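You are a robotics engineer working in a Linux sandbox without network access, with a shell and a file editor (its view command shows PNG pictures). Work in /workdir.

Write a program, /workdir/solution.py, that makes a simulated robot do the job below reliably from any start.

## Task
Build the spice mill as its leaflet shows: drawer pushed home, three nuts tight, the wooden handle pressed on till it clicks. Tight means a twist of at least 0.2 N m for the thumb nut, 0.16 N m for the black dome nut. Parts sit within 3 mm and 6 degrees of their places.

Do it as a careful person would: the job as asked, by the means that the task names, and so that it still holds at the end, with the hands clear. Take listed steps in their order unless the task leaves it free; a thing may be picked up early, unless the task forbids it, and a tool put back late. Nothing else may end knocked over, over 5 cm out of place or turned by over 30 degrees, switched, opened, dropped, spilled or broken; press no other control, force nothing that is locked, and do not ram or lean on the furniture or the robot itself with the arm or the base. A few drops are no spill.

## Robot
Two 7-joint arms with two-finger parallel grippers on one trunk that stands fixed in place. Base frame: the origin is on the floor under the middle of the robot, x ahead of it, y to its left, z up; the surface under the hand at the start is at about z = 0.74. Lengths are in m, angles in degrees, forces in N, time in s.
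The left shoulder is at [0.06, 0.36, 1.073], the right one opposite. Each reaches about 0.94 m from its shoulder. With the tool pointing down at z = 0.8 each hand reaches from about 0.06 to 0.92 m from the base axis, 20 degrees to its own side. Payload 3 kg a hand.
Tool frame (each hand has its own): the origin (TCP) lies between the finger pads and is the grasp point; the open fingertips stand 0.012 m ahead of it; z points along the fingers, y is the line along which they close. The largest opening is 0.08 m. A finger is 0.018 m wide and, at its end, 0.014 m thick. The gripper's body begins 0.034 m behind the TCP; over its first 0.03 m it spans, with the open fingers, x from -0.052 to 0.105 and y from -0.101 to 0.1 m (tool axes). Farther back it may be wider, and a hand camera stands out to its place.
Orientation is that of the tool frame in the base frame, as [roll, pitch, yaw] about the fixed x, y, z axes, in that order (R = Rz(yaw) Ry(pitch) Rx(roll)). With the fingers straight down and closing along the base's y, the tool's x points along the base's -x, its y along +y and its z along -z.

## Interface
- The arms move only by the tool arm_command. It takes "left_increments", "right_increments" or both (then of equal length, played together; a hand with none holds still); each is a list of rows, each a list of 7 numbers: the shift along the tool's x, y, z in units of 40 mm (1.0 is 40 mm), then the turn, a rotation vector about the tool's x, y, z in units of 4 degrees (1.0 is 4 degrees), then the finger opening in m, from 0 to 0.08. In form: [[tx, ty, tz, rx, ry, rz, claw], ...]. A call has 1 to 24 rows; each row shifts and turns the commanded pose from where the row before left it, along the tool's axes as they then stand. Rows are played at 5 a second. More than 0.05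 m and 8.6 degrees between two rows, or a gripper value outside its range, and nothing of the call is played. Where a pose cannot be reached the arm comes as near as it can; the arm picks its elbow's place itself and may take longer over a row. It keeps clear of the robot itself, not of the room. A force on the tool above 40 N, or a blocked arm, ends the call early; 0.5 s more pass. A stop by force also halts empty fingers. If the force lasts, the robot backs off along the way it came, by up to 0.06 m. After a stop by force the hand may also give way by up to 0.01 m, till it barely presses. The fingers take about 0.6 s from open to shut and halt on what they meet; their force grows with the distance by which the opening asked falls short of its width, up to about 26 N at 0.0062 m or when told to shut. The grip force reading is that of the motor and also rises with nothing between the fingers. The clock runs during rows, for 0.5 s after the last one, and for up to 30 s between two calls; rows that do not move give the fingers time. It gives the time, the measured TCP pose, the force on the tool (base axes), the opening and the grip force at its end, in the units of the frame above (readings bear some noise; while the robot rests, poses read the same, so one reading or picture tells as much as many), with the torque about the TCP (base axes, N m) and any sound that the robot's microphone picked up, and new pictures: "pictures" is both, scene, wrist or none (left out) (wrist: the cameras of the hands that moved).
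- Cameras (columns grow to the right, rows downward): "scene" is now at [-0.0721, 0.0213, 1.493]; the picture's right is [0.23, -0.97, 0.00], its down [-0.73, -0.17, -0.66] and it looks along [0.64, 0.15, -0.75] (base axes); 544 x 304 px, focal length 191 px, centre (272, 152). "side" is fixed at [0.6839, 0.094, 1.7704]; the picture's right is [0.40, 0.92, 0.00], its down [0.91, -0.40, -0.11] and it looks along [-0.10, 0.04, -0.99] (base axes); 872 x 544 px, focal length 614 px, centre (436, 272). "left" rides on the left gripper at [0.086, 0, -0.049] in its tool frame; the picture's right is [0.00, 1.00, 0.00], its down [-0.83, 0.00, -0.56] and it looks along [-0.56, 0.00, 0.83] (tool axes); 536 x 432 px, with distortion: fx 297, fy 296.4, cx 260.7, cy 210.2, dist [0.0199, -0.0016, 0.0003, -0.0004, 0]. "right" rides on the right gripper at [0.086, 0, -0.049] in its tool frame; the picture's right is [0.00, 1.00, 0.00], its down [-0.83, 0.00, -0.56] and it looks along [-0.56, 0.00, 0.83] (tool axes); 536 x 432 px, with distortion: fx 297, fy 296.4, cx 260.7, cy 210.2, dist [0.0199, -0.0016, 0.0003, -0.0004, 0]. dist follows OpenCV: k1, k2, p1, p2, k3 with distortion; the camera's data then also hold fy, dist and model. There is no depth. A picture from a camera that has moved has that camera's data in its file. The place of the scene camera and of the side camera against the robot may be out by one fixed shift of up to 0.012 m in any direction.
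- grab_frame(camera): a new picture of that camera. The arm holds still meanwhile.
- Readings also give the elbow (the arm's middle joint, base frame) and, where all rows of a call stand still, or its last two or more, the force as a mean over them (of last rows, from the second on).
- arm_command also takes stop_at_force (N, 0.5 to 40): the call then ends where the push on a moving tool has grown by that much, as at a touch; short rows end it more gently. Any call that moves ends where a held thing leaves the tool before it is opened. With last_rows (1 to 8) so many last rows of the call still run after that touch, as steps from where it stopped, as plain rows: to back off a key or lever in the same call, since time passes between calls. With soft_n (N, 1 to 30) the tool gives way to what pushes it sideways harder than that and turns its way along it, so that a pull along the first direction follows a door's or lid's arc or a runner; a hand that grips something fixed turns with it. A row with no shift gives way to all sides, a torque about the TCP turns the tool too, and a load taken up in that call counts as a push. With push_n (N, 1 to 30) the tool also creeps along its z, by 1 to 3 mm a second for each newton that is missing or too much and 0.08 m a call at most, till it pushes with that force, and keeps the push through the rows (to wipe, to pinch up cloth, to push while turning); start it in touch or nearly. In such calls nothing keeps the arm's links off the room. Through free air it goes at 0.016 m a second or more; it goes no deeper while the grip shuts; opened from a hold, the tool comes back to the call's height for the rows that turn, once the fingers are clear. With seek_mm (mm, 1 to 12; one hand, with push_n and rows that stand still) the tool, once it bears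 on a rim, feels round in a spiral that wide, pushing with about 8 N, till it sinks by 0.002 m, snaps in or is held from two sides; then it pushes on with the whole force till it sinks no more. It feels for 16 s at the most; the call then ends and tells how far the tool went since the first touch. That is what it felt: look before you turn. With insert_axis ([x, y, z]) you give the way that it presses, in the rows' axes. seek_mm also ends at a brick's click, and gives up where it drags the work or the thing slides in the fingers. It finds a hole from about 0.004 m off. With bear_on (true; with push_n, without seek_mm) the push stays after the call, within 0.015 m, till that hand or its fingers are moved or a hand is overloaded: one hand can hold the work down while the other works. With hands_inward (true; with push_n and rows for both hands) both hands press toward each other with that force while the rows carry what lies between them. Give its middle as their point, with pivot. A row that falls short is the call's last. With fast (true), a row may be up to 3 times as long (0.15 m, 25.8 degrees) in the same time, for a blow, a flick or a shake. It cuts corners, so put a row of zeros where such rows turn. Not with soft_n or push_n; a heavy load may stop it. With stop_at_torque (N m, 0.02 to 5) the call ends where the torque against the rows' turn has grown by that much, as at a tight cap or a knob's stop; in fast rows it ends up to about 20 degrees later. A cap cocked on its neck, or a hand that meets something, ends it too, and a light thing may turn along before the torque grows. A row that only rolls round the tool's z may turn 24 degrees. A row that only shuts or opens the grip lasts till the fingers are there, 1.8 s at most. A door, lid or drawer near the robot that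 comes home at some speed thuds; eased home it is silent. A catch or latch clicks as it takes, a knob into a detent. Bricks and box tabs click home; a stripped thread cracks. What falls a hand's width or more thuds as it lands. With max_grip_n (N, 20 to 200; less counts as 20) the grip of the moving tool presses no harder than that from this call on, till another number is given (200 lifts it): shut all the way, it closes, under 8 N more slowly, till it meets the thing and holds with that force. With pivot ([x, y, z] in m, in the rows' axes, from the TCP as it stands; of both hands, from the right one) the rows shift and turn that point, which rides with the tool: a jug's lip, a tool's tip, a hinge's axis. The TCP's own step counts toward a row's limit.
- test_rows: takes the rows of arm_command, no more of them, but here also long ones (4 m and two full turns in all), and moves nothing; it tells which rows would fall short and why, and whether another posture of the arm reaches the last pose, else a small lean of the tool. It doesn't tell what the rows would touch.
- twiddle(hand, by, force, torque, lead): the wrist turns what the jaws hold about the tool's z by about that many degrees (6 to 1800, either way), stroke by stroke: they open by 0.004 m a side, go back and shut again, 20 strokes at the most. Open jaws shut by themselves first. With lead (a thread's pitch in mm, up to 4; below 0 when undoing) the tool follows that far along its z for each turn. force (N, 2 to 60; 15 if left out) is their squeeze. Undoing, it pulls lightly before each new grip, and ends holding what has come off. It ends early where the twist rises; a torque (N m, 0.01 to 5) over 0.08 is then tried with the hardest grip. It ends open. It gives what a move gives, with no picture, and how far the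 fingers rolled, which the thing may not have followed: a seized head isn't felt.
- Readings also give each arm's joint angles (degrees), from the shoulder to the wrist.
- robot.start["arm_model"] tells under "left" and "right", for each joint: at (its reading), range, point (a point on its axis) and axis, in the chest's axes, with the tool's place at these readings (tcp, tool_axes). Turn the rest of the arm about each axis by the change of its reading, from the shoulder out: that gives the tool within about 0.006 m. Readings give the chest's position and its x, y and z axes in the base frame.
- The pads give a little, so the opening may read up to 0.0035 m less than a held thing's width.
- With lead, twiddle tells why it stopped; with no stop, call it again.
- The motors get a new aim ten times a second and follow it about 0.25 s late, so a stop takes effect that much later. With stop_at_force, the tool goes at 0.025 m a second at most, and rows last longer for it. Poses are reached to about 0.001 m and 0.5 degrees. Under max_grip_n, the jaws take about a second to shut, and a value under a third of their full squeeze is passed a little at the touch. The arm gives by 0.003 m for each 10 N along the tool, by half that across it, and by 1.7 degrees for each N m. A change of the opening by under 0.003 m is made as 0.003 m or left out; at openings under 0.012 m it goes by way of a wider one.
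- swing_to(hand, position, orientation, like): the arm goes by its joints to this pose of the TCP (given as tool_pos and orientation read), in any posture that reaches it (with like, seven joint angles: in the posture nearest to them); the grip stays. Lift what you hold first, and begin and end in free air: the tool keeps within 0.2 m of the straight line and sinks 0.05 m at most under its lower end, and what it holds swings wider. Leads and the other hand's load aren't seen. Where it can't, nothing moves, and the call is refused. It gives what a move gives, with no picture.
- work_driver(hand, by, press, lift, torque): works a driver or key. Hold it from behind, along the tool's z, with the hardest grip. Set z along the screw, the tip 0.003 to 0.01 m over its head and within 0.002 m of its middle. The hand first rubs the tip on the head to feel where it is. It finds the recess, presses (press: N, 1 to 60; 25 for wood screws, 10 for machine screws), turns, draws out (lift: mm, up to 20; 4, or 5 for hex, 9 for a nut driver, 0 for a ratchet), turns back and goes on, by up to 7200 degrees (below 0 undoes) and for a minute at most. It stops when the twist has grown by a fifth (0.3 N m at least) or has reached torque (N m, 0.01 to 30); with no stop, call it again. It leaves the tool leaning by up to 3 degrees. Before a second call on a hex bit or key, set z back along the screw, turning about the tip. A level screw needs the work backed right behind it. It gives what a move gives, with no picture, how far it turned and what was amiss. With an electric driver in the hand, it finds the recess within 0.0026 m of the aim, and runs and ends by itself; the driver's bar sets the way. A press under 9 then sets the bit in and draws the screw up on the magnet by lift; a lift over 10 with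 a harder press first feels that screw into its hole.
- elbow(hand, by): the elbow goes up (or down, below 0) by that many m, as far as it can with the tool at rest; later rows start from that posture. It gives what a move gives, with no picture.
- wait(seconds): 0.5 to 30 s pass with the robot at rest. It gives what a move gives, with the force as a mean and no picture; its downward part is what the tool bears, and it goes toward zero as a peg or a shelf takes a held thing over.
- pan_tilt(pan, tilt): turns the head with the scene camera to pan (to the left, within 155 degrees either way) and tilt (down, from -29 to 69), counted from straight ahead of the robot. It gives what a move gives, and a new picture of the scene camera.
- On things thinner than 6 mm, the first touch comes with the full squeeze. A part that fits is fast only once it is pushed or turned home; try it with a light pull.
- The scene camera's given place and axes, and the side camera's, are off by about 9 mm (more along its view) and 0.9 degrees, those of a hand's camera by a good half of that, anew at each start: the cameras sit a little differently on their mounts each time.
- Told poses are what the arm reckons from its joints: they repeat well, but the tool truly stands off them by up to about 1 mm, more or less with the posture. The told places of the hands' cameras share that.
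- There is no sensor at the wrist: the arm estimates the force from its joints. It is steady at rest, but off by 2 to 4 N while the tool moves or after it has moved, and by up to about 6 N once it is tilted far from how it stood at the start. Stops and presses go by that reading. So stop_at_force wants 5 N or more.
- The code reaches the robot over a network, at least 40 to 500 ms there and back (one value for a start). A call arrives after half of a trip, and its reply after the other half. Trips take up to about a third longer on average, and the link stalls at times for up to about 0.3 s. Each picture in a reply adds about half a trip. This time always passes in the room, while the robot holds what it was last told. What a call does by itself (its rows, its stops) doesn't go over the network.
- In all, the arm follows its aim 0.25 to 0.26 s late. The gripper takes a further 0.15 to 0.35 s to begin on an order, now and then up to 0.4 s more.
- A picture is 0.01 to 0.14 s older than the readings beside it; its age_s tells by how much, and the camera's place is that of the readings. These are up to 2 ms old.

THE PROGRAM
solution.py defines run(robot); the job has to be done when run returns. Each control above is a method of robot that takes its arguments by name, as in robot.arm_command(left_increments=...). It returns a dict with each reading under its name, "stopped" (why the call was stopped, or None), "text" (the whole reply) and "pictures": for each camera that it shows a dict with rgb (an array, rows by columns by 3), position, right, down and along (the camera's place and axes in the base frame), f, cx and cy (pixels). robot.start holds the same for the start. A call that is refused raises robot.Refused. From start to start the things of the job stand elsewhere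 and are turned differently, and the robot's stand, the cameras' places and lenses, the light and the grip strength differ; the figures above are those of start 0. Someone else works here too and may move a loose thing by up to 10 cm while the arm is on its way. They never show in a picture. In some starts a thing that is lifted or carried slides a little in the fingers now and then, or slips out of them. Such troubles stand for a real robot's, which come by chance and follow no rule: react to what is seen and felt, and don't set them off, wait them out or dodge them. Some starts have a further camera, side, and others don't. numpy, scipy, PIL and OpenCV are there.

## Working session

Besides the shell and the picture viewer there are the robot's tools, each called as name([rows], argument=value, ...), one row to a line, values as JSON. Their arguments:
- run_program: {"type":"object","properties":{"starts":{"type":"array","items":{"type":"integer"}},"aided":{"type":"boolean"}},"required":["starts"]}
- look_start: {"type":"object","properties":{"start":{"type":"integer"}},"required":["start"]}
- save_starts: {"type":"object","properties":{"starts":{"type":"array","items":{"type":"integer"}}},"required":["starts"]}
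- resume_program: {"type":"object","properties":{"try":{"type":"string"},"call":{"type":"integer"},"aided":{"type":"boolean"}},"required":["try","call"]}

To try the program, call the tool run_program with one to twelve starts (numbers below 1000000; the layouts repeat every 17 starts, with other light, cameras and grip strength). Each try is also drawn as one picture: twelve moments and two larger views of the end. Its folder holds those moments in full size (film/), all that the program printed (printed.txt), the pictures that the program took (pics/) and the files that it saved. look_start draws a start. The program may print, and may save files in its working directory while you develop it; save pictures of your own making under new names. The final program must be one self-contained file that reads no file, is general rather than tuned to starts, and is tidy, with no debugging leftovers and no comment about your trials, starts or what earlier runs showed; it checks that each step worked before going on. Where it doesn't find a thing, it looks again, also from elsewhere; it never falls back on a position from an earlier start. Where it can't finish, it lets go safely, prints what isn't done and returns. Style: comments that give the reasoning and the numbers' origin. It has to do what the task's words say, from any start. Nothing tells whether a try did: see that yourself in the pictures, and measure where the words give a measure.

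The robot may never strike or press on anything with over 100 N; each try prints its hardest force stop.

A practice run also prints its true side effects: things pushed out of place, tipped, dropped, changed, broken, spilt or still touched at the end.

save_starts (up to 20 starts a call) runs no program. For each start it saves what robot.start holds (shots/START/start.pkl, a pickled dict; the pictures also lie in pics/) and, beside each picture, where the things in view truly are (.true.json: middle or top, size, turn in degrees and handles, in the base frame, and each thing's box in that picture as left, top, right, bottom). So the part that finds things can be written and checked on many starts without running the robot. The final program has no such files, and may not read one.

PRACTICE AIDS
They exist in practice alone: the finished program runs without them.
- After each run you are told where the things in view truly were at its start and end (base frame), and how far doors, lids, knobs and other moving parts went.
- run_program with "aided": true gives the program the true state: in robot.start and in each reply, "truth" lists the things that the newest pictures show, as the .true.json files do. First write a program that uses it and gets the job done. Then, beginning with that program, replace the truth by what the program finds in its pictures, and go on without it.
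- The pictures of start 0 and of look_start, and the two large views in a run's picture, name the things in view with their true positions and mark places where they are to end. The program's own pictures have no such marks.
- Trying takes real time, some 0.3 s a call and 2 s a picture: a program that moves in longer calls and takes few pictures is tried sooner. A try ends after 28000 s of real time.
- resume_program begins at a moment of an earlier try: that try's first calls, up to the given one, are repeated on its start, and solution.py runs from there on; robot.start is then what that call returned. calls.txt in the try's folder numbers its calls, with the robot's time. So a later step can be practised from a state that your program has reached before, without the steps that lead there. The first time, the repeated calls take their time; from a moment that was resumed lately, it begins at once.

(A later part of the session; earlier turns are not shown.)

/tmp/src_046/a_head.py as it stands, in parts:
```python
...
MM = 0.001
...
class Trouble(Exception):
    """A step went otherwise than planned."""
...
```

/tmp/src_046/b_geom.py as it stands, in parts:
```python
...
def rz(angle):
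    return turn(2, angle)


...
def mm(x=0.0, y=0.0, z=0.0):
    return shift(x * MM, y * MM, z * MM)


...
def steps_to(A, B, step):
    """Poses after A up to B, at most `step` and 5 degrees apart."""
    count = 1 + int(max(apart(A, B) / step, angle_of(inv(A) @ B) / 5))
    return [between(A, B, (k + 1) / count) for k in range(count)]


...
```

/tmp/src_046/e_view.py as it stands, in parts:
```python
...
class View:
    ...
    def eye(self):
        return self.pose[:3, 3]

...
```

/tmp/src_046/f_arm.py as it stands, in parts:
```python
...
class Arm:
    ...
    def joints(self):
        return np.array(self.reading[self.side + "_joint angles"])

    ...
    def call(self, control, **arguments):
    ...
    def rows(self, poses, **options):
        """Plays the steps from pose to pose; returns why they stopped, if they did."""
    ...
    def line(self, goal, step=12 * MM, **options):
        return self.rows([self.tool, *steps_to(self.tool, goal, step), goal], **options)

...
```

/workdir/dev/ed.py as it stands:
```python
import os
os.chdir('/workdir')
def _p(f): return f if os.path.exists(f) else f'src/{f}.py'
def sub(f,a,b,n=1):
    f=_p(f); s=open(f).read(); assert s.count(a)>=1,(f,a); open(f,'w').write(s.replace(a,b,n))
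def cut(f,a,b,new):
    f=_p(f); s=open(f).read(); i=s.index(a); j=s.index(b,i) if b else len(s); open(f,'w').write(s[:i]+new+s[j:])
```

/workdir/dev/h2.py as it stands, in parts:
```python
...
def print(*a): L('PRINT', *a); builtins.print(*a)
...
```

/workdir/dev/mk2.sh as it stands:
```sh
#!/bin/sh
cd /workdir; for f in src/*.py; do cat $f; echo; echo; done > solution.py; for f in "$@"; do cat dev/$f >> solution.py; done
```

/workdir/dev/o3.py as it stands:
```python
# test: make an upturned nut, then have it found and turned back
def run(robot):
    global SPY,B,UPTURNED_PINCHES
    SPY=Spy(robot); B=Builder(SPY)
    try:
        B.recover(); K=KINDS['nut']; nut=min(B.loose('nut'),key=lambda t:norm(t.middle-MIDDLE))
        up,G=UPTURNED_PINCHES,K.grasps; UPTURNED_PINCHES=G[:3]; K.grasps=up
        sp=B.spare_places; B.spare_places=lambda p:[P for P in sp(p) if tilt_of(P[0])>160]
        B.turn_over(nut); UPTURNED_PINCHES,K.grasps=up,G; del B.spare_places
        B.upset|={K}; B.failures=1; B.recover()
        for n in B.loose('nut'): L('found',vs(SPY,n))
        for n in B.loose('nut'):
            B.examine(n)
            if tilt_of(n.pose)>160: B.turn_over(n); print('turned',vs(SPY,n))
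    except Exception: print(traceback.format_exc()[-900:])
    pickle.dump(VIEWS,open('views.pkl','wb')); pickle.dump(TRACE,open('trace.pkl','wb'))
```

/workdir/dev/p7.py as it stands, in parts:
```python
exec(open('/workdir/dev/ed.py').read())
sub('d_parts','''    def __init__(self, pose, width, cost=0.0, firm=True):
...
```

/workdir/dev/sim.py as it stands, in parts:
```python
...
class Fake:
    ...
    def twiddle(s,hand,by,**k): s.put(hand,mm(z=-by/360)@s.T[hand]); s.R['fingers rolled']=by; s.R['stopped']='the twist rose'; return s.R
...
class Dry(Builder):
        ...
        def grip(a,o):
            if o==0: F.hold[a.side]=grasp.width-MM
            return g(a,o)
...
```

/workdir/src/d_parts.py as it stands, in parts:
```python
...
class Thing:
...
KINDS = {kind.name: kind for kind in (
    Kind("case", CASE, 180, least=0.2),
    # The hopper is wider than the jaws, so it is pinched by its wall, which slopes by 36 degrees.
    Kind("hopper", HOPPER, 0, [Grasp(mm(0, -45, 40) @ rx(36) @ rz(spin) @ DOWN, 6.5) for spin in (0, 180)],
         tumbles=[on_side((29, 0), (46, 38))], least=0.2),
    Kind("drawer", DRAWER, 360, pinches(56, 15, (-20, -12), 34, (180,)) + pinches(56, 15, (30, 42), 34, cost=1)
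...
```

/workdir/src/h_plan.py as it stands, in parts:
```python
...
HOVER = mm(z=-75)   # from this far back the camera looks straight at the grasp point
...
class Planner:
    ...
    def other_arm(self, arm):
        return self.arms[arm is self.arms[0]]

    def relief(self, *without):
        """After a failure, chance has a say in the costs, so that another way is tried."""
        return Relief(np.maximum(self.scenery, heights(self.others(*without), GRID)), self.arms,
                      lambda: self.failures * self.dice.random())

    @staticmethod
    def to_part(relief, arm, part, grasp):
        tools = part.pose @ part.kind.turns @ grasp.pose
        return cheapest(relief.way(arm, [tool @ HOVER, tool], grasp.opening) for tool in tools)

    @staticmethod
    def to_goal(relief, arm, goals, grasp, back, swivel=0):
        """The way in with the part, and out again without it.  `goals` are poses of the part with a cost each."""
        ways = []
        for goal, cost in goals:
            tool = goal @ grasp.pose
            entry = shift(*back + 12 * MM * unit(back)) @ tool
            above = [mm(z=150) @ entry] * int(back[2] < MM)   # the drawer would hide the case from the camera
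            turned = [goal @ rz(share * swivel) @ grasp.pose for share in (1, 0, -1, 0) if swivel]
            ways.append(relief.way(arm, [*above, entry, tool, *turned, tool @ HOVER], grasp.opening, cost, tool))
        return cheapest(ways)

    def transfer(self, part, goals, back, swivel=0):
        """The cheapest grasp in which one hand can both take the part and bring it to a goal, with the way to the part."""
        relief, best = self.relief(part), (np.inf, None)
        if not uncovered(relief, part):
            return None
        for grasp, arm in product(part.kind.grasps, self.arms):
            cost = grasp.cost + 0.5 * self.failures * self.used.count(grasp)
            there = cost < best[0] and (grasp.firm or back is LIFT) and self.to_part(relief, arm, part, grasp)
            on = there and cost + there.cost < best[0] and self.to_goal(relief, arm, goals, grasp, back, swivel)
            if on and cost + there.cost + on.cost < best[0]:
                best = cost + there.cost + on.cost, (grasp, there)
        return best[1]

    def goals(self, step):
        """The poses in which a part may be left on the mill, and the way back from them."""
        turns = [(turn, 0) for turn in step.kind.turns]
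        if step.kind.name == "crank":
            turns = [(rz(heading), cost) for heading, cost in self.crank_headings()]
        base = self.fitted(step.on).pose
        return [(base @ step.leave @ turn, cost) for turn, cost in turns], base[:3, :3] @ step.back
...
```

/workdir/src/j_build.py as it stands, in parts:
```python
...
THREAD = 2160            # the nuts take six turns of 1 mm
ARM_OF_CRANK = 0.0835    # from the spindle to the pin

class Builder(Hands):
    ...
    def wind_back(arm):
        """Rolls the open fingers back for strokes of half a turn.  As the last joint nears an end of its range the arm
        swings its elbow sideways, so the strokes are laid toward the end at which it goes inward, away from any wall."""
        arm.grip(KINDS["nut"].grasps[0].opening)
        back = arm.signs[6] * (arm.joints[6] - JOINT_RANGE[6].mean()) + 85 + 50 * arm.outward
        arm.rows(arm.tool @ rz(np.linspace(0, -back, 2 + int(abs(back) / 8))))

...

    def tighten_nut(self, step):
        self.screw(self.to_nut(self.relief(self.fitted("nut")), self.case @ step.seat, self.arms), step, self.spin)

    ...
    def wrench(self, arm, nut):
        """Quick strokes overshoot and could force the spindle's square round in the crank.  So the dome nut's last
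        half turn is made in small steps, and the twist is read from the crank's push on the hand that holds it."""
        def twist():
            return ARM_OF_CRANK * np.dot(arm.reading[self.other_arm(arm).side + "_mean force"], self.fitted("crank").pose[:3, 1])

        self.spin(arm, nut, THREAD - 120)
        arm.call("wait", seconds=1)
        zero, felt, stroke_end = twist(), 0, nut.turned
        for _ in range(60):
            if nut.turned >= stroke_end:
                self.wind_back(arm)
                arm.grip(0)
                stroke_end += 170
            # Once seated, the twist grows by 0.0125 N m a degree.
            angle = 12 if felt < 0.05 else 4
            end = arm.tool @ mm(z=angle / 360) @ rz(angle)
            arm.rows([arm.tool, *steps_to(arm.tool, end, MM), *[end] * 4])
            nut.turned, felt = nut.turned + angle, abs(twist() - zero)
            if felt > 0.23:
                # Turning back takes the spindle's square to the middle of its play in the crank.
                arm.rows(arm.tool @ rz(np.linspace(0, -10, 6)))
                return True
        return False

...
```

resume_program(try="047_start50", call=289)

```text
start 50: the program ran to its end; ended at 842 s after 14 calls; force stops 0; side effects: none; picture: runs/049_start50/film.png
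truly, at the start (base frame, m): mill case middle [0.634, 0.225, 0.802], turned 96.0 degrees; mill drawer middle [0.475, -0.093, 0.758], turned -179.0 degrees; grinding ring middle [0.713, 0.024, 0.751], turned -176.0 degrees; mill spindle middle [0.438, 0.159, 0.792], turned 162.0 degrees; copper hopper middle [0.437, 0.035, 0.76], turned -90.0 degrees; bridge bar middle [0.668, -0.137, 0.758], turned -60.0 degrees; nylon washer middle [0.752, -0.053, 0.756], turned -60.0 degrees; steel collar middle [0.499, 0.153, 0.748], turned -101.0 degrees; red crank middle [0.763, 0.195, 0.766], turned 76.0 degrees; thumb nut middle [0.75, 0.307, 0.747], turned -142.0 degrees; thumb nut middle [0.76, 0.179, 0.747], turned 108.0 degrees; black dome nut middle [0.668, 0.485, 0.751], turned 41.0 degrees; wooden crank handle middle [0.611, 0.056, 0.753], turned -100.0 degrees; spindle holder middle [0.505, 0.35, 0.749], turned -90.0 degrees; brass post middle [0.5, -0.319, 0.787], turned -90.0 degrees; mill parts rest middle [0.715, -0.109, 0.747], turned -60.0 degrees
truly, at the end (base frame, m): mill case middle [0.584, 0.243, 0.802], turned -105.0 degrees; mill drawer middle [0.575, 0.213, 0.77], turned -105.0 degrees; grinding ring middle [0.583, 0.243, 0.807], turned -115.0 degrees; mill spindle middle [0.584, 0.243, 0.843], turned 178.0 degrees; copper hopper middle [0.584, 0.243, 0.824], turned -89.0 degrees; bridge bar middle [0.584, 0.243, 0.849], turned -105.0 degrees; nylon washer middle [0.752, -0.053, 0.756], turned -60.0 degrees; steel collar middle [0.499, 0.153, 0.748], turned -101.0 degrees; red crank middle [0.419, -0.003, 0.751], turned 28.0 degrees; thumb nut middle [0.568, 0.182, 0.86], turned -159.0 degrees; thumb nut middle [0.6, 0.303, 0.86], turned 123.0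 degrees; black dome nut middle [0.668, 0.485, 0.751], turned 41.0 degrees; wooden crank handle middle [0.611, 0.056, 0.753], turned -100.0 degrees; spindle holder middle [0.505, 0.35, 0.749], turned -90.0 degrees; spice mill leaflet middle [0.917, 0.199, 0.873], turned -89.0 degrees; brass post middle [0.5, -0.363, 0.787], turned -90.0 degrees
start [4, 17, 2, 129, -1, 35, -8] [0.23, 0.345, 1.351]  677 
wound [19, 17, -12, 128, 7, 35, 84] [0.227, 0.322, 1.351]  680 
tw1080 [-11, 18, 17, 128, -8, 36, -86] [0.235, 0.371, 1.349] 1080.0 744 
wound [16, 18, -10, 128, 6, 35, 80] [0.23, 0.327, 1.35]  751 
tw1080 [-15, 19, 20, 128, -10, 35, -89] [0.236, 0.377, 1.347] 1080.0 815 
wound [13, 18, -7, 128, 5, 35, 79] [0.231, 0.33, 1.349]  821 
tw900 [9, 18, -3, 128, 2, 34, 53] [0.232, 0.337, 1.35] 12.0 834 the twist at the wrist rose to the torque asked for
open [9, 18, -3, 128, 2, 34, 53] [0.232, 0.337, 1.35]  835 
elbow [9, 18, -3, 128, 2, 34, 53] [0.232, 0.337, 1.35]  836 
elbow [9, 18, -3, 128, 2, 34, 53] [0.232, 0.337, 1.35]  837 
elbow [9, 18, -3, 128, 2, 34, 53] [0.232, 0.337, 1.35]  838 
roll-60 [19, 18, -12, 128, 8, 34, 109] [0.23, 0.321, 1.349]  840 
up [20, 9, -14, 127, 4, 44, 112] [0.189, 0.335, 1.372]  842
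```

```bash
cd /workdir; cat > dev/x1.py <<'EOF'
def run(robot):
    a=Arm(robot,'left')
    def P(tag): print(tag,np.round(a.joints).astype(int).tolist(),np.round(a.reading['left_elbow'],3).tolist(),a.reading.get('fingers rolled',''),round(a.reading['t']),a.reading['left_contact_force'],str(a.reading.get('stopped') or '')[:70])
    a.claw=a.opening
    P('start'); print(a.reading['text'][:500])
    a.grip(.0366); P('open')
    for k in range(2):
        try: a.call('elbow',hand='left',by=0.1); P('elbow')
        except Trouble as e: print(e)
    a.line(a.tool@HOVER); P('up')
EOF
dev/mk2.sh x1.py
```

```text
(no output)
```

resume_program(try="047_start50", call=297)

```text
start 50: the program ran to its end; ended at 845 s after 4 calls; force stops 0; side effects: none; picture: runs/050_start50/film.png
truly, at the start (base frame, m): mill case middle [0.634, 0.225, 0.802], turned 96.0 degrees; mill drawer middle [0.475, -0.093, 0.758], turned -179.0 degrees; grinding ring middle [0.713, 0.024, 0.751], turned -176.0 degrees; mill spindle middle [0.438, 0.159, 0.792], turned 162.0 degrees; copper hopper middle [0.437, 0.035, 0.76], turned -90.0 degrees; bridge bar middle [0.668, -0.137, 0.758], turned -60.0 degrees; nylon washer middle [0.752, -0.053, 0.756], turned -60.0 degrees; steel collar middle [0.499, 0.153, 0.748], turned -101.0 degrees; red crank middle [0.763, 0.195, 0.766], turned 76.0 degrees; thumb nut middle [0.75, 0.307, 0.747], turned -142.0 degrees; thumb nut middle [0.76, 0.179, 0.747], turned 108.0 degrees; black dome nut middle [0.668, 0.485, 0.751], turned 41.0 degrees; wooden crank handle middle [0.611, 0.056, 0.753], turned -100.0 degrees; spindle holder middle [0.505, 0.35, 0.749], turned -90.0 degrees; brass post middle [0.5, -0.319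, 0.787], turned -90.0 degrees; mill parts rest middle [0.715, -0.109, 0.747], turned -60.0 degrees
truly, at the end (base frame, m): mill case middle [0.584, 0.242, 0.802], turned -105.0 degrees; mill drawer middle [0.576, 0.213, 0.77], turned -105.0 degrees; grinding ring middle [0.583, 0.242, 0.807], turned -115.0 degrees; mill spindle middle [0.584, 0.243, 0.843], turned 177.0 degrees; copper hopper middle [0.584, 0.242, 0.824], turned -89.0 degrees; bridge bar middle [0.584, 0.243, 0.849], turned -105.0 degrees; nylon washer middle [0.752, -0.053, 0.756], turned -60.0 degrees; steel collar middle [0.499, 0.153, 0.748], turned -101.0 degrees; red crank middle [0.419, -0.003, 0.751], turned 28.0 degrees; thumb nut middle [0.568, 0.182, 0.86], turned -159.0 degrees; thumb nut middle [0.6, 0.303, 0.86], turned 121.0 degrees; black dome nut middle [0.668, 0.485, 0.751], turned 41.0 degrees; wooden crank handle middle [0.611, 0.056, 0.753], turned -100.0 degrees; spindle holder middle [0.505, 0.35, 0.749], turned -90.0 degrees; spice mill leaflet middle [0.917, 0.199, 0.873], turned -89.0 degrees; brass post middle [0.5, -0.363, 0.787], turned -90.0 degrees
start [-39, 24, 44, 127, -27, 39, -210] [0.24, 0.431, 1.336] 310.0 841 [0.8, 0.7, -0.4] the arm was blocked (forearm on something outside); the commanded pose
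t: 840.6
left_tool_pos: [0.6005, 0.3029, 0.871]
left_orientation: [179.4, 0.2, -54.4]
left_contact_force: [0.8, 0.7, -0.4]
left_ft_torque: [-0.28, 0.01, -0.13]
left_gripper_width: 0.0262
left_finger_force: 22.8
left_joint angles: [-38.8, 24.5, 44.1, 127.1, -27.3, 38.6, -209.6]
left_elbow: [0.24, 0.4311, 1.3361]
right_tool_pos: [0.2998, -0.3605, 1.1496]
right_orientation: [-179.9, 0.1, -179.9]
right_contact_force: [-1.7, 0.7, -0.1]
right_ft_torque: [-0.23, -0.15, 0.18]
right_gripper_width: 0.0798
open [-39, 24, 44, 127, -27, 39, -210] [0.24, 0.431, 1.336]  842 [1.1, -0.3, -1.0] 
elbow [-39, 24, 44, 127, -27, 39, -210] [0.24, 0.431, 1.336]  843 [1.1, -0.3, -1.3] 
elbow [-39, 24, 44, 127, -27, 39, -210] [0.24, 0.431, 1.336]  844 [1.1, -0.3, -1.1] 
up [-40, 24, 45, 127, -27, 39, -210] [0.238, 0.431, 1.338]  845 [1.5, -1.7, -0.4] stopped in row 2 (left hand): the arm was blocked; the commanded pose
```

```bash
cd /workdir; grep -h "twiddle" runs/04[456]*/log.txt | cut -c1-120 | awk '{$1="";print}' | sed 's/\[.*\]//' | sort | uniq -c | sort -k1,1nr | head -70
```

```text
     26  twiddle left  None 1080.0
     10  twiddle left  None 900.0
      7  twiddle left  the arm was blocked; the commanded pose is now the measured one 0.0
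      6  twiddle left  None 960.0
      6  twiddle right  None 900.0
      4  twiddle left  the twist at the wrist rose to the torque asked for 135.0
      4  twiddle left  the twist at the wrist rose to the torque asked for 87.0
      3  twiddle left  None 1040.0
      3  twiddle left  None 910.0
      3  twiddle left  None 920.0
      3  twiddle left  None 940.0
      3  twiddle left  None 950.0
      3  twiddle left  None 990.0
      3  twiddle left  the twist at the wrist rose to the torque asked for 184.0
      3  twiddle right  None 1030.0
      2  twiddle left  None 1010.0
      2  twiddle left  None 1020.0
      2  twiddle left  None 1050.0
      2  twiddle left  None 1060.0
      2  twiddle left  None 980.0
      2  twiddle left  the arm was blocked (forearm on something outside); the commanded pose is now th
      2  twiddle left  the twist at the wrist rose to the torque asked for 111.0
      2  twiddle left  the twist at the wrist rose to the torque asked for 209.0
      2  twiddle left  the twist at the wrist rose to the torque asked for 311.0
      2  twiddle right  None 1000.0
      2  twiddle right  None 150.0
      2  twiddle right  the twist at the wrist rose to the torque asked for 234.0
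      1  twiddle left  None 1000.0
      1  twiddle left  None 20.0
      1  twiddle left  None 230.0
      1  twiddle left  None 40.0
      1  twiddle left  None 60.0
      1  twiddle left  None 70.0
      1  twiddle left  None 930.0
      1  twiddle left  the arm was blocked (forearm on something outside); the commanded pose is now the
      1  twiddle left  the twist at the wrist rose to the torque asked for 146.0
      1  twiddle left  the twist at the wrist rose to the torque asked for 234.0
      1  twiddle left  the twist at the wrist rose to the torque asked for 244.0
      1  twiddle left  the twist at the wrist rose to the torque asked for 253.0
      1  twiddle left  the twist at the wrist rose to the torque asked for 254.0
      1  twiddle left  the twist at the wrist rose to the torque asked for 256.0
      1  twiddle left  the twist at the wrist rose to the torque asked for 260.0
      1  twiddle left  the twist at the wrist rose to the torque asked for 42.0
      1  twiddle left  the twist at the wrist rose to the torque asked for 86.0
      1  twiddle right  None 1020.0
      1  twiddle right  None 110.0
      1  twiddle right  None 890.0
      1  twiddle right  None 990.0
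      1  twiddle right  the twist at the wrist rose to the torque asked for 235.0
      1  twiddle right  the twist at the wrist rose to the torque asked for 260.0
```

```bash
cd /workdir; cat > dev/x1.py <<'EOF'
def run(robot):
    a=Arm(robot,'left')
    def yaw():
        T=robot.grab_frame(camera='left').get('truth') or []
        return [t['yaw'] for t in T if t['name']=='thumb nut' and t['centre'][1]>.27]
    def P(tag): print(tag,round(a.joints[6]),round(a.reading['left_elbow'][1],3),a.reading.get('fingers rolled',''),round(a.reading['t']),a.reading['left_ft_torque'][2],str(a.reading.get('stopped') or '')[:50],yaw())
    a.claw=a.opening
    P('start'); n=0
    while n<2080:
        Builder.wind_back(a)
        a.call('twiddle',hand='left',by=min(1080,2100-n),lead=1,force=30); n+=a.reading['fingers rolled']; P(f'tw {n}')
    Builder.wind_back(a); a.grip(0); P('gripped'); out=[]
    for k in range(34):
        d=12 if k<3 or k>27 else 3
        end=a.tool@mm(z=d/360)@rz(d); a.rows([a.tool,*steps_to(a.tool,end,MM),*[end]*3]); n+=d
        out.append(f"{n:.0f}:{a.reading['left_ft_torque'][2]}")
        if k%6==5: out.append(str(yaw()))
    print(' '.join(out)); print(a.reading['left_finger_force'])
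    a.grip(.0366); P('open')
    for tq in (1.0,.3,.3,.3):
        Builder.wind_back(a); a.call('twiddle',hand='left',by=170,lead=1,force=30,torque=tq); P(f'tw170 {tq}')
EOF
dev/mk2.sh x1.py
```

```text
(no output)
```

resume_program(try="047_start50", call=289, aided=true)

```text
start 50: the program ran to its end; ended at 934 s after 69 calls; force stops 0; side effects: none; picture: runs/051_start50/film.png
truly, at the start (base frame, m): mill case middle [0.634, 0.225, 0.802], turned 96.0 degrees; mill drawer middle [0.475, -0.093, 0.758], turned -179.0 degrees; grinding ring middle [0.713, 0.024, 0.751], turned -176.0 degrees; mill spindle middle [0.438, 0.159, 0.792], turned 162.0 degrees; copper hopper middle [0.437, 0.035, 0.76], turned -90.0 degrees; bridge bar middle [0.668, -0.137, 0.758], turned -60.0 degrees; nylon washer middle [0.752, -0.053, 0.756], turned -60.0 degrees; steel collar middle [0.499, 0.153, 0.748], turned -101.0 degrees; red crank middle [0.763, 0.195, 0.766], turned 76.0 degrees; thumb nut middle [0.75, 0.307, 0.747], turned -142.0 degrees; thumb nut middle [0.76, 0.179, 0.747], turned 108.0 degrees; black dome nut middle [0.668, 0.485, 0.751], turned 41.0 degrees; wooden crank handle middle [0.611, 0.056, 0.753], turned -100.0 degrees; spindle holder middle [0.505, 0.35, 0.749], turned -90.0 degrees; brass post middle [0.5, -0.319, 0.787], turned -90.0 degrees; mill parts rest middle [0.715, -0.109, 0.747], turned -60.0 degrees
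truly, at the end (base frame, m): mill case middle [0.584, 0.243, 0.802], turned -105.0 degrees; mill drawer middle [0.575, 0.213, 0.77], turned -105.0 degrees; grinding ring middle [0.583, 0.243, 0.807], turned -115.0 degrees; mill spindle middle [0.584, 0.243, 0.843], turned 178.0 degrees; copper hopper middle [0.584, 0.243, 0.824], turned -89.0 degrees; bridge bar middle [0.584, 0.243, 0.849], turned -105.0 degrees; nylon washer middle [0.752, -0.053, 0.756], turned -60.0 degrees; steel collar middle [0.499, 0.153, 0.748], turned -101.0 degrees; red crank middle [0.419, -0.003, 0.751], turned 28.0 degrees; thumb nut middle [0.568, 0.182, 0.86], turned -159.0 degrees; thumb nut middle [0.6, 0.304, 0.86], turned 121.0 degrees; black dome nut middle [0.668, 0.485, 0.751], turned 41.0 degrees; wooden crank handle middle [0.611, 0.056, 0.753], turned -100.0 degrees; spindle holder middle [0.505, 0.35, 0.749], turned -90.0 degrees; spice mill leaflet middle [0.917, 0.199, 0.873], turned -89.0 degrees; brass post middle [0.5, -0.363, 0.787], turned -90.0 degrees
start -8 0.345  677 -0.14  [140.0]
tw 1080.0 -86 0.371 1080.0 745 -0.37  [138.0]
tw 2100.0 -200 0.415 1020.0 805 -0.17  [-160.0]
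gripped 71 0.33  816 -0.14  [-160.0]
2112:-0.06 2124:0.01 2136:0.0 2139:-0.11 2142:-0.18 2145:-0.17 [156.0] 2148:-0.07 2151:0.05 2154:-0.24 2157:-0.12 2160:-0.16 2163:0.05 [139.0] 2166:-0.18 2169:-0.23 2172:-0.11 2175:0.01 2178:0.07 2181:0.23 [124.0] 2184:0.14 2187:0.11 2190:-0.06 2193:-0.08 2196:0.05 2199:-0.07 [122.0] 2202:-0.14 2205:-0.25 2208:0.07 2211:0.07 2223:-0.02 2235:-0.27 [122.0] 2247:0.1 2259:0.13 2271:-0.09 2283:-0.08
23.8
open -101 0.377  870 -0.32  [122.0]
tw170 1.0 -81 0.37 170.0 884 -0.09  [121.0]
tw170 0.3 77 0.327 1.0 903 -0.08 the twist at the wrist rose to the torque asked fo [121.0]
tw170 0.3 78 0.327 2.0 917 -0.1 the twist at the wrist rose to the torque asked fo [121.0]
tw170 0.3 48 0.335 39.0 934 -0.23 the twist at the wrist rose to the torque asked fo [121.0]
```

```bash
cd /workdir
cat > /tmp/e2.py <<'EOF'
exec(open('/workdir/dev/ed.py').read())
cut('j_build','    @staticmethod\n    def wind_back','    def tighten_nut',
'''    @staticmethod
    def wind_back(arm):
        """Rolls the open fingers back for a stroke that keeps the last joint from the ends of its range:
        there the arm swings its elbow sideways, and there may be a wall."""
        arm.grip(KINDS["nut"].grasps[0].opening)
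        back = arm.signs[6] * arm.joints[6] + STROKE / 2
        arm.rows(arm.tool @ rz(np.linspace(0, -back, 2 + int(abs(back) / 15))))

    def spin(self, arm, nut, till=THREAD + 900):
        """Spins a nut on till it has made so many degrees in all, or is tight; returns whether it is.
        The wrist's feeling is rough, so the twist has to rise twice, or thrice running before the thread's end."""
        stalls = 0
        for _ in range(30):
            self.wind_back(arm)
            if nut.turned > till - 20:
                break
            # 0.3 N m is half as much again as a thumb nut needs, for the same reason.
            stopped = arm.call("twiddle", hand=arm.side, by=min(STROKE, till - nut.turned), lead=1, force=30, torque=0.3)
            nut.turned += arm.reading["fingers rolled"]
            if stopped and "twist" not in stopped:
                self.wind_back(arm)
                raise Trouble(f"the hand was stopped while turning the {nut.name}: {stopped}")
            due = nut.turned > THREAD - 80
            stalls = stalls + 1 if stopped else stalls * due
            if stalls > 2 - due:
                return True
        return False

''')
sub('j_build','ARM_OF_CRANK = 0.0835 ','STROKE = 170             # of the wrist, in degrees\nARM_OF_CRANK = 0.0835 ')
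sub('j_build','stroke_end += 170','stroke_end += STROKE')
EOF
python3 /tmp/e2.py
cat > dev/x1.py <<'EOF'
def run(robot):
    a=Arm(robot,'left'); B=Builder(robot); B.arms[0]=a
    def yaw():
        T=robot.grab_frame(camera='left').get('truth') or []
        return [t['yaw'] for t in T if t['name']=='thumb nut' and t['centre'][1]>.27]
    old=a.call
    def call(c,**k):
        r=old(c,**k)
        if c=='twiddle' or r: print(round(a.joints[6]),round(a.reading['left_elbow'][1],3),a.reading.get('fingers rolled',''),round(a.reading['t']),np.round(a.tool[:3,3],4).tolist(),str(r or '')[:30],yaw())
        return r
    a.call=call; a.claw=a.opening
    nut=Thing(KINDS['nut'],np.eye(4)); print(B.spin(a,nut),nut.turned)
EOF
dev/mk2.sh x1.py
```

```text
(no output)
```

resume_program(try="047_start50", call=289, aided=true)

```text
start 50: the program ran to its end; ended at 864 s after 55 calls; force stops 0; side effects: none; picture: runs/052_start50/film.png
truly, at the start (base frame, m): mill case middle [0.634, 0.225, 0.802], turned 96.0 degrees; mill drawer middle [0.475, -0.093, 0.758], turned -179.0 degrees; grinding ring middle [0.713, 0.024, 0.751], turned -176.0 degrees; mill spindle middle [0.438, 0.159, 0.792], turned 162.0 degrees; copper hopper middle [0.437, 0.035, 0.76], turned -90.0 degrees; bridge bar middle [0.668, -0.137, 0.758], turned -60.0 degrees; nylon washer middle [0.752, -0.053, 0.756], turned -60.0 degrees; steel collar middle [0.499, 0.153, 0.748], turned -101.0 degrees; red crank middle [0.763, 0.195, 0.766], turned 76.0 degrees; thumb nut middle [0.75, 0.307, 0.747], turned -142.0 degrees; thumb nut middle [0.76, 0.179, 0.747], turned 108.0 degrees; black dome nut middle [0.668, 0.485, 0.751], turned 41.0 degrees; wooden crank handle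 middle [0.611, 0.056, 0.753], turned -100.0 degrees; spindle holder middle [0.505, 0.35, 0.749], turned -90.0 degrees; brass post middle [0.5, -0.319, 0.787], turned -90.0 degrees; mill parts rest middle [0.715, -0.109, 0.747], turned -60.0 degrees
truly, at the end (base frame, m): mill case middle [0.584, 0.243, 0.802], turned -105.0 degrees; mill drawer middle [0.576, 0.213, 0.77], turned -105.0 degrees; grinding ring middle [0.583, 0.243, 0.807], turned -115.0 degrees; mill spindle middle [0.584, 0.243, 0.843], turned 178.0 degrees; copper hopper middle [0.584, 0.243, 0.824], turned -89.0 degrees; bridge bar middle [0.584, 0.243, 0.849], turned -105.0 degrees; nylon washer middle [0.752, -0.053, 0.756], turned -60.0 degrees; steel collar middle [0.499, 0.153, 0.748], turned -101.0 degrees; red crank middle [0.419, -0.003, 0.751], turned 28.0 degrees; thumb nut middle [0.568, 0.182, 0.86], turned -159.0 degrees; thumb nut middle [0.6, 0.304, 0.86], turned 121.0 degrees; black dome nut middle [0.668, 0.485, 0.751], turned 41.0 degrees; wooden crank handle middle [0.611, 0.056, 0.753], turned -100.0 degrees; spindle holder middle [0.505, 0.35, 0.749], turned -90.0 degrees; spice mill leaflet middle [0.917, 0.199, 0.873], turned -89.0 degrees; brass post middle [0.5, -0.363, 0.787], turned -90.0 degrees
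-81 0.364 170.0 688 [0.6008, 0.3031, 0.8743]  [-30.0]
-84 0.366 170.0 700 [0.601, 0.3036, 0.8743]  [160.0]
-85 0.367 170.0 714 [0.601, 0.3031, 0.8739]  [-10.0]
-85 0.367 170.0 726 [0.6011, 0.3032, 0.8728]  [-180.0]
-85 0.367 170.0 739 [0.6009, 0.3022, 0.8724]  [10.0]
-85 0.368 170.0 752 [0.6011, 0.3038, 0.8722]  [-161.0]
-84 0.368 170.0 764 [0.6009, 0.3027, 0.8715]  [30.0]
-85 0.369 170.0 778 [0.6011, 0.3037, 0.8707]  [-141.0]
-85 0.369 170.0 790 [0.6007, 0.3026, 0.8701]  [49.0]
-85 0.37 170.0 803 [0.601, 0.304, 0.8703]  [-120.0]
-85 0.369 170.0 816 [0.6008, 0.3027, 0.8699]  [69.0]
-85 0.37 170.0 828 [0.6004, 0.3036, 0.8695]  [-102.0]
-8 0.348 129.0 848 [0.6005, 0.3034, 0.8692] the twist at the wrist rose to [121.0]
77 0.325 2.0 864 [0.6003, 0.3032, 0.8691] the twist at the wrist rose to [121.0]
True 2171.0
```

View /workdir/runs/047_start53/film.png

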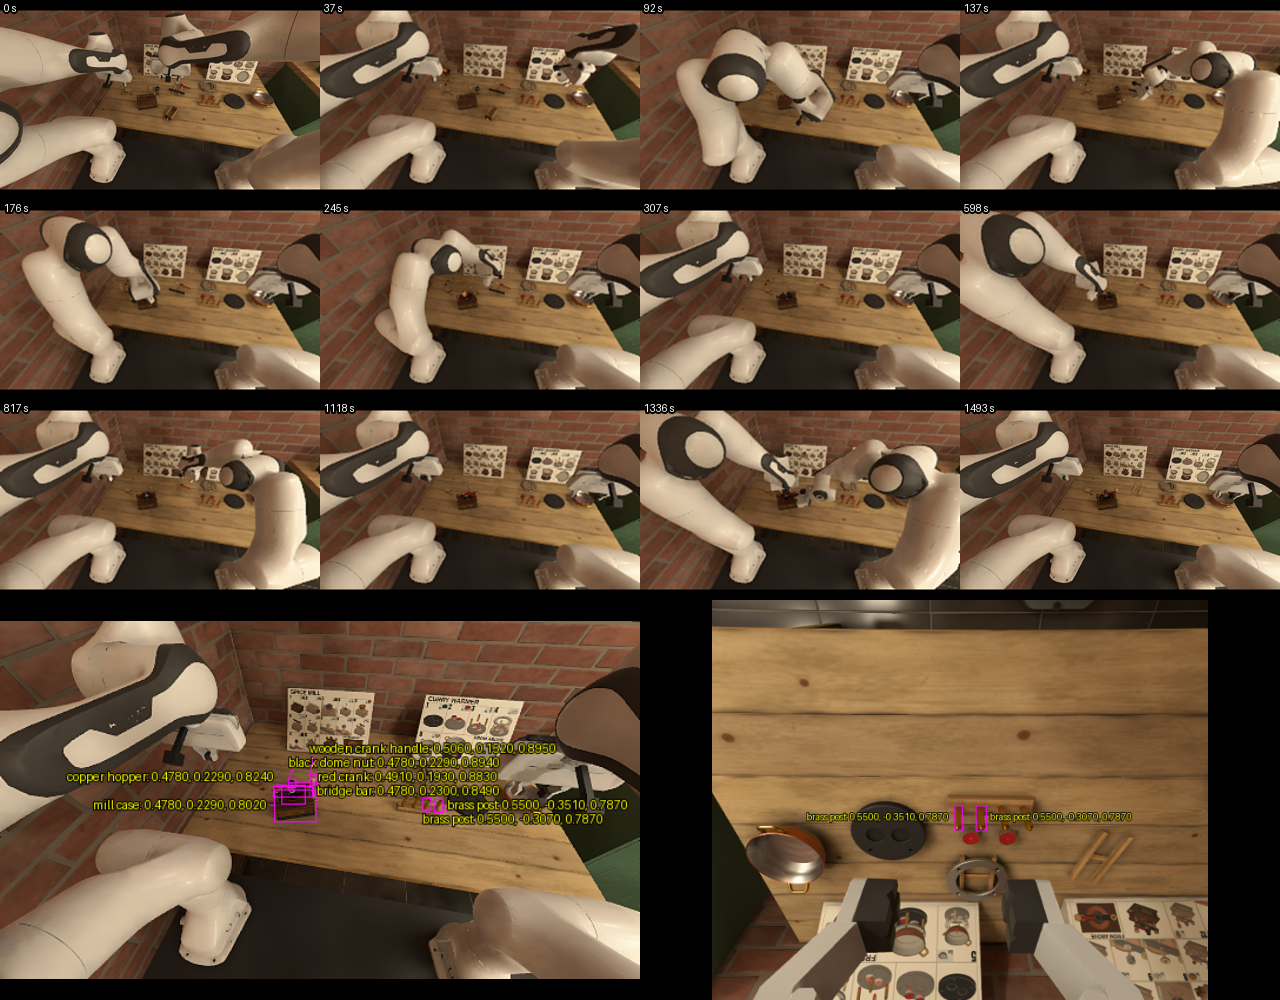

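```bash
cd /workdir; dev/mk2.sh h2.py o3.py; cut -c1-40 runs/047_start53/calls.txt | awk '{print $4}' | uniq -c | awk '{printf "%s%s ", substr($2,1,2), ($1>1?"x"$1:"")}' | fold -w 200 | tail -5; ls runs/047_start53/pics | grep png | tail -50 | tr '\n' ' '
```

```text
swx2 gr sw gr sw gr sw gr sw gr sw gr sw gr sw gr sw gr sw gr sw gr swx2 gr sw gr sw gr sw gr sw gr sw gr sw gr sw gr sw gr sw gr sw gr swx3 ar gr arx5 swx4 gr arx5 gr swx2 ar gr arx4 gr swx2 ar gr ar
x4 swx2 gr arx4 gr sw ar gr arx5 swx2 gr arx4 gr sw ar gr arx4 swx2 gr arx6 gr sw ar gr arx4 swx2 gr arx5 gr sw ar gr arx5 swx2 gr arx4 gr swx2 ar gr arx3 tw arx2 tw arx2 tw arx2 gr swx2 gr arx4 swx2 
gr arx22 gr sw gr arx3 tw arx2 tw arx2 tw arx2 gr sw ar gr arx4 swx2 gr arx5 gr sw gr arx4 sw gr arx4 gr swx2 ar gr sw gr sw gr sw ar gr arx4 swx2 gr arx8 grx2 ar swx3 gr arx5 swx2 gr arx134 sw gr sw 
gr sw gr sw gr sw gr sw gr sw gr sw gr sw gr sw gr sw gr swx2 ar gr sw gr sw gr sw gr sw gr sw gr sw gr sw gr sw gr sw gr sw gr swx3 arx3 gr swx2 gr sw gr swx2 ar gr sw ar gr arx5 swx2 gr arx4 grx2 sw
x2 arx3 sw ar gr arx3 tw arx2 tw wa arx27 gr sw arx2 sw ar gr arx6 gr swx2 ar gr arx5 swx2 gr arx4 sw ar grx2 arx5 swx3 gr arx6 gr sw gr arx6 gr sw 298_right.png 301_right.png 304_right.png 311_right.png 321_right.png 322_right.png 327_left.png 335_left.png 474_left.png 476_left.png 478_left.png 480_left.png 482_left.png 485_left.png 487_left.png 489_left.png 491_left.png 493_left.png 495_left.png 499_right.png 501_right.png 503_right.png 505_right.png 507_right.png 509_right.png 511_right.png 513_right.png 515_right.png 517_right.png 519_right.png 528_left.png 531_right.png 533_right.png 537_left.png 540_left.png 548_left.png 554_left.png 555_left.png 563_left.png 601_left.png 607_right.png 614_right.png 619_left.png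 627_left.png 634_left.png 635_left.png 644_right.png 651_right.png 653_right.png 661_right.png 
```

run_program(starts=[4,9], aided=true)

```text
start 4: the program ran to its end; ended at 290 s after 130 calls; force stops 0; side effects: none; picture: runs/053_start4/film.png
truly, at the start (base frame, m): mill case middle [0.484, 0.02, 0.802], turned -120.0 degrees; mill drawer middle [0.44, -0.174, 0.758], turned -59.0 degrees; grinding ring middle [0.623, 0.046, 0.751], turned -143.0 degrees; mill spindle middle [0.445, 0.212, 0.792], turned -26.0 degrees; copper hopper middle [0.569, 0.223, 0.76], turned -116.0 degrees; bridge bar middle [0.616, -0.161, 0.758], turned -81.0 degrees; nylon washer middle [0.725, -0.115, 0.756], turned -81.0 degrees; steel collar middle [0.724, 0.455, 0.748], turned -14.0 degrees; red crank middle [0.784, -0.188, 0.751], turned -120.0 degrees; thumb nut middle [0.642, 0.329, 0.747], turned -89.0 degrees; thumb nut middle [0.75, 0.015, 0.747], turned -37.0 degrees; black dome nut middle [0.67, 0.402, 0.751], turned -59.0 degrees; wooden crank handle middle [0.702, 0.098, 0.753], turned 118.0 degrees; spindle holder middle [0.505, 0.35, 0.749], turned -90.0 degrees; brass post middle [0.5, -0.319, 0.787], turned -90.0 degrees; mill parts rest middle [0.67, -0.153, 0.747], turned -81.0 degrees
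truly, at the end (base frame, m):

start 9: the program ran to its end; ended at 356 s after 160 calls; force stops 0; side effects: none; picture: runs/053_start9/film.png
truly, at the start (base frame, m): mill case middle [0.617, 0.096, 0.802], turned -115.0 degrees; mill drawer middle [0.493, -0.158, 0.758], turned 73.0 degrees; grinding ring middle [0.398, -0.029, 0.751], turned 75.0 degrees; mill spindle middle [0.785, 0.284, 0.792], turned 130.0 degrees; copper hopper middle [0.618, 0.27, 0.76], turned 79.0 degrees; bridge bar middle [0.676, -0.172, 0.758], turned -62.0 degrees; nylon washer middle [0.763, -0.091, 0.756], turned -62.0 degrees; steel collar middle [0.569, 0.432, 0.748], turned 72.0 degrees; red crank middle [0.769, -0.177, 0.755], turned -153.0 degrees; thumb nut middle [0.72, 0.371, 0.747], turned -34.0 degrees; thumb nut middle [0.802, 0.376, 0.747], turned -161.0 degrees; black dome nut middle [0.439, 0.192, 0.751], turned 148.0 degrees; wooden crank handle middle [0.772, 0.112, 0.753], turned 47.0 degrees; spindle holder middle [0.505, 0.35, 0.749], turned -90.0 degrees; mill parts rest middle [0.724, -0.146, 0.747], turned -62.0 degrees; brass post middle [0.5, -0.319, 0.787], turned -90.0 degrees
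truly, at the end (base frame, m): mill case middle [0.617, 0.096, 0.802], turned -115.0 degrees; mill drawer middle [0.493, -0.158, 0.758], turned 73.0 degrees; grinding ring middle [0.398, -0.029, 0.751], turned 75.0 degrees; mill spindle middle [0.785, 0.284, 0.792], turned 130.0 degrees; copper hopper middle [0.618, 0.27, 0.76], turned 79.0 degrees; bridge bar middle [0.676, -0.172, 0.758], turned -62.0 degrees; nylon washer middle [0.763, -0.091, 0.756], turned -62.0 degrees; steel collar middle [0.569, 0.432, 0.748], turned 72.0 degrees; red crank middle [0.769, -0.177, 0.755], turned -153.0 degrees; thumb nut middle [0.439, 0.057, 0.747], turned -78.0 degrees; thumb nut middle [0.802, 0.376, 0.747], turned -161.0 degrees; black dome nut middle [0.439, 0.192, 0.751], turned 148.0 degrees; wooden crank handle middle [0.772, 0.112, 0.753], turned 47.0 degrees; spindle holder middle [0.505, 0.35, 0.749], turned -90.0 degrees; mill parts rest middle [0.724, -0.146, 0.747], turned -62.0 degrees; brass post middle [0.5, -0.319, 0.787], turned -90.0 degrees
turned err [-0.2, 0.4, 0.5] tilt 0/0
```

```bash
cd /workdir; for s in 4 9; do echo == $s; cut -c1-170 runs/053_start$s/log.txt | grep -v "^   #.* measure.*1v.* ok" | tail -32; done
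```

```text
== 4
  #46 survey missing [] [0.483 0.021] -119
  #53 took nut right lean 12 width 26.0 cost 0.3
  #69 set down
   #116 measure casex1 5v edge 0.53 col 0.55 ok err [-0.8, 0.6, 0.0] yaw 0.7 tilt 0/0
  #116 survey missing [] [0.483 0.021] -119
found err [-1.1, 1.1, 0.5] tilt 0/0
found err [-0.5, -1.8, -0.5] tilt 0/180
  #123 examined nut err [-1.0, 1.2, 0.5] tilt 0/0 heading 0
  #130 examined nut err [0.2, -0.0, -0.5] tilt 0/180 heading 0
== 9
  #46 survey missing [] [0.616 0.096] -115
  #54 took nut left lean 0 width 25.9 cost 0.2
  #70 set down
   #118 measure casex1 5v edge 0.50 col 0.67 ok err [-1.0, -0.1, 0.0] yaw -0.2 tilt 0/0
  #118 survey missing [] [0.616 0.096] -115
found err [-2.3, -1.3, 0.5] tilt 0/0
found err [-0.1, 0.4, -0.5] tilt 0/180
  #128 examined nut err [-0.2, 0.2, 0.5] tilt 0/0 heading 0
  #136 examined nut err [-0.3, 1.1, -0.5] tilt 180/180 heading 0
  #143 took nut left lean 0 width 25.6 cost 0.2
REFUSED swing_to it found no way there; nothing moved
  #159 set down
PRINT turned err [-0.2, 0.4, 0.5] tilt 0/0
```

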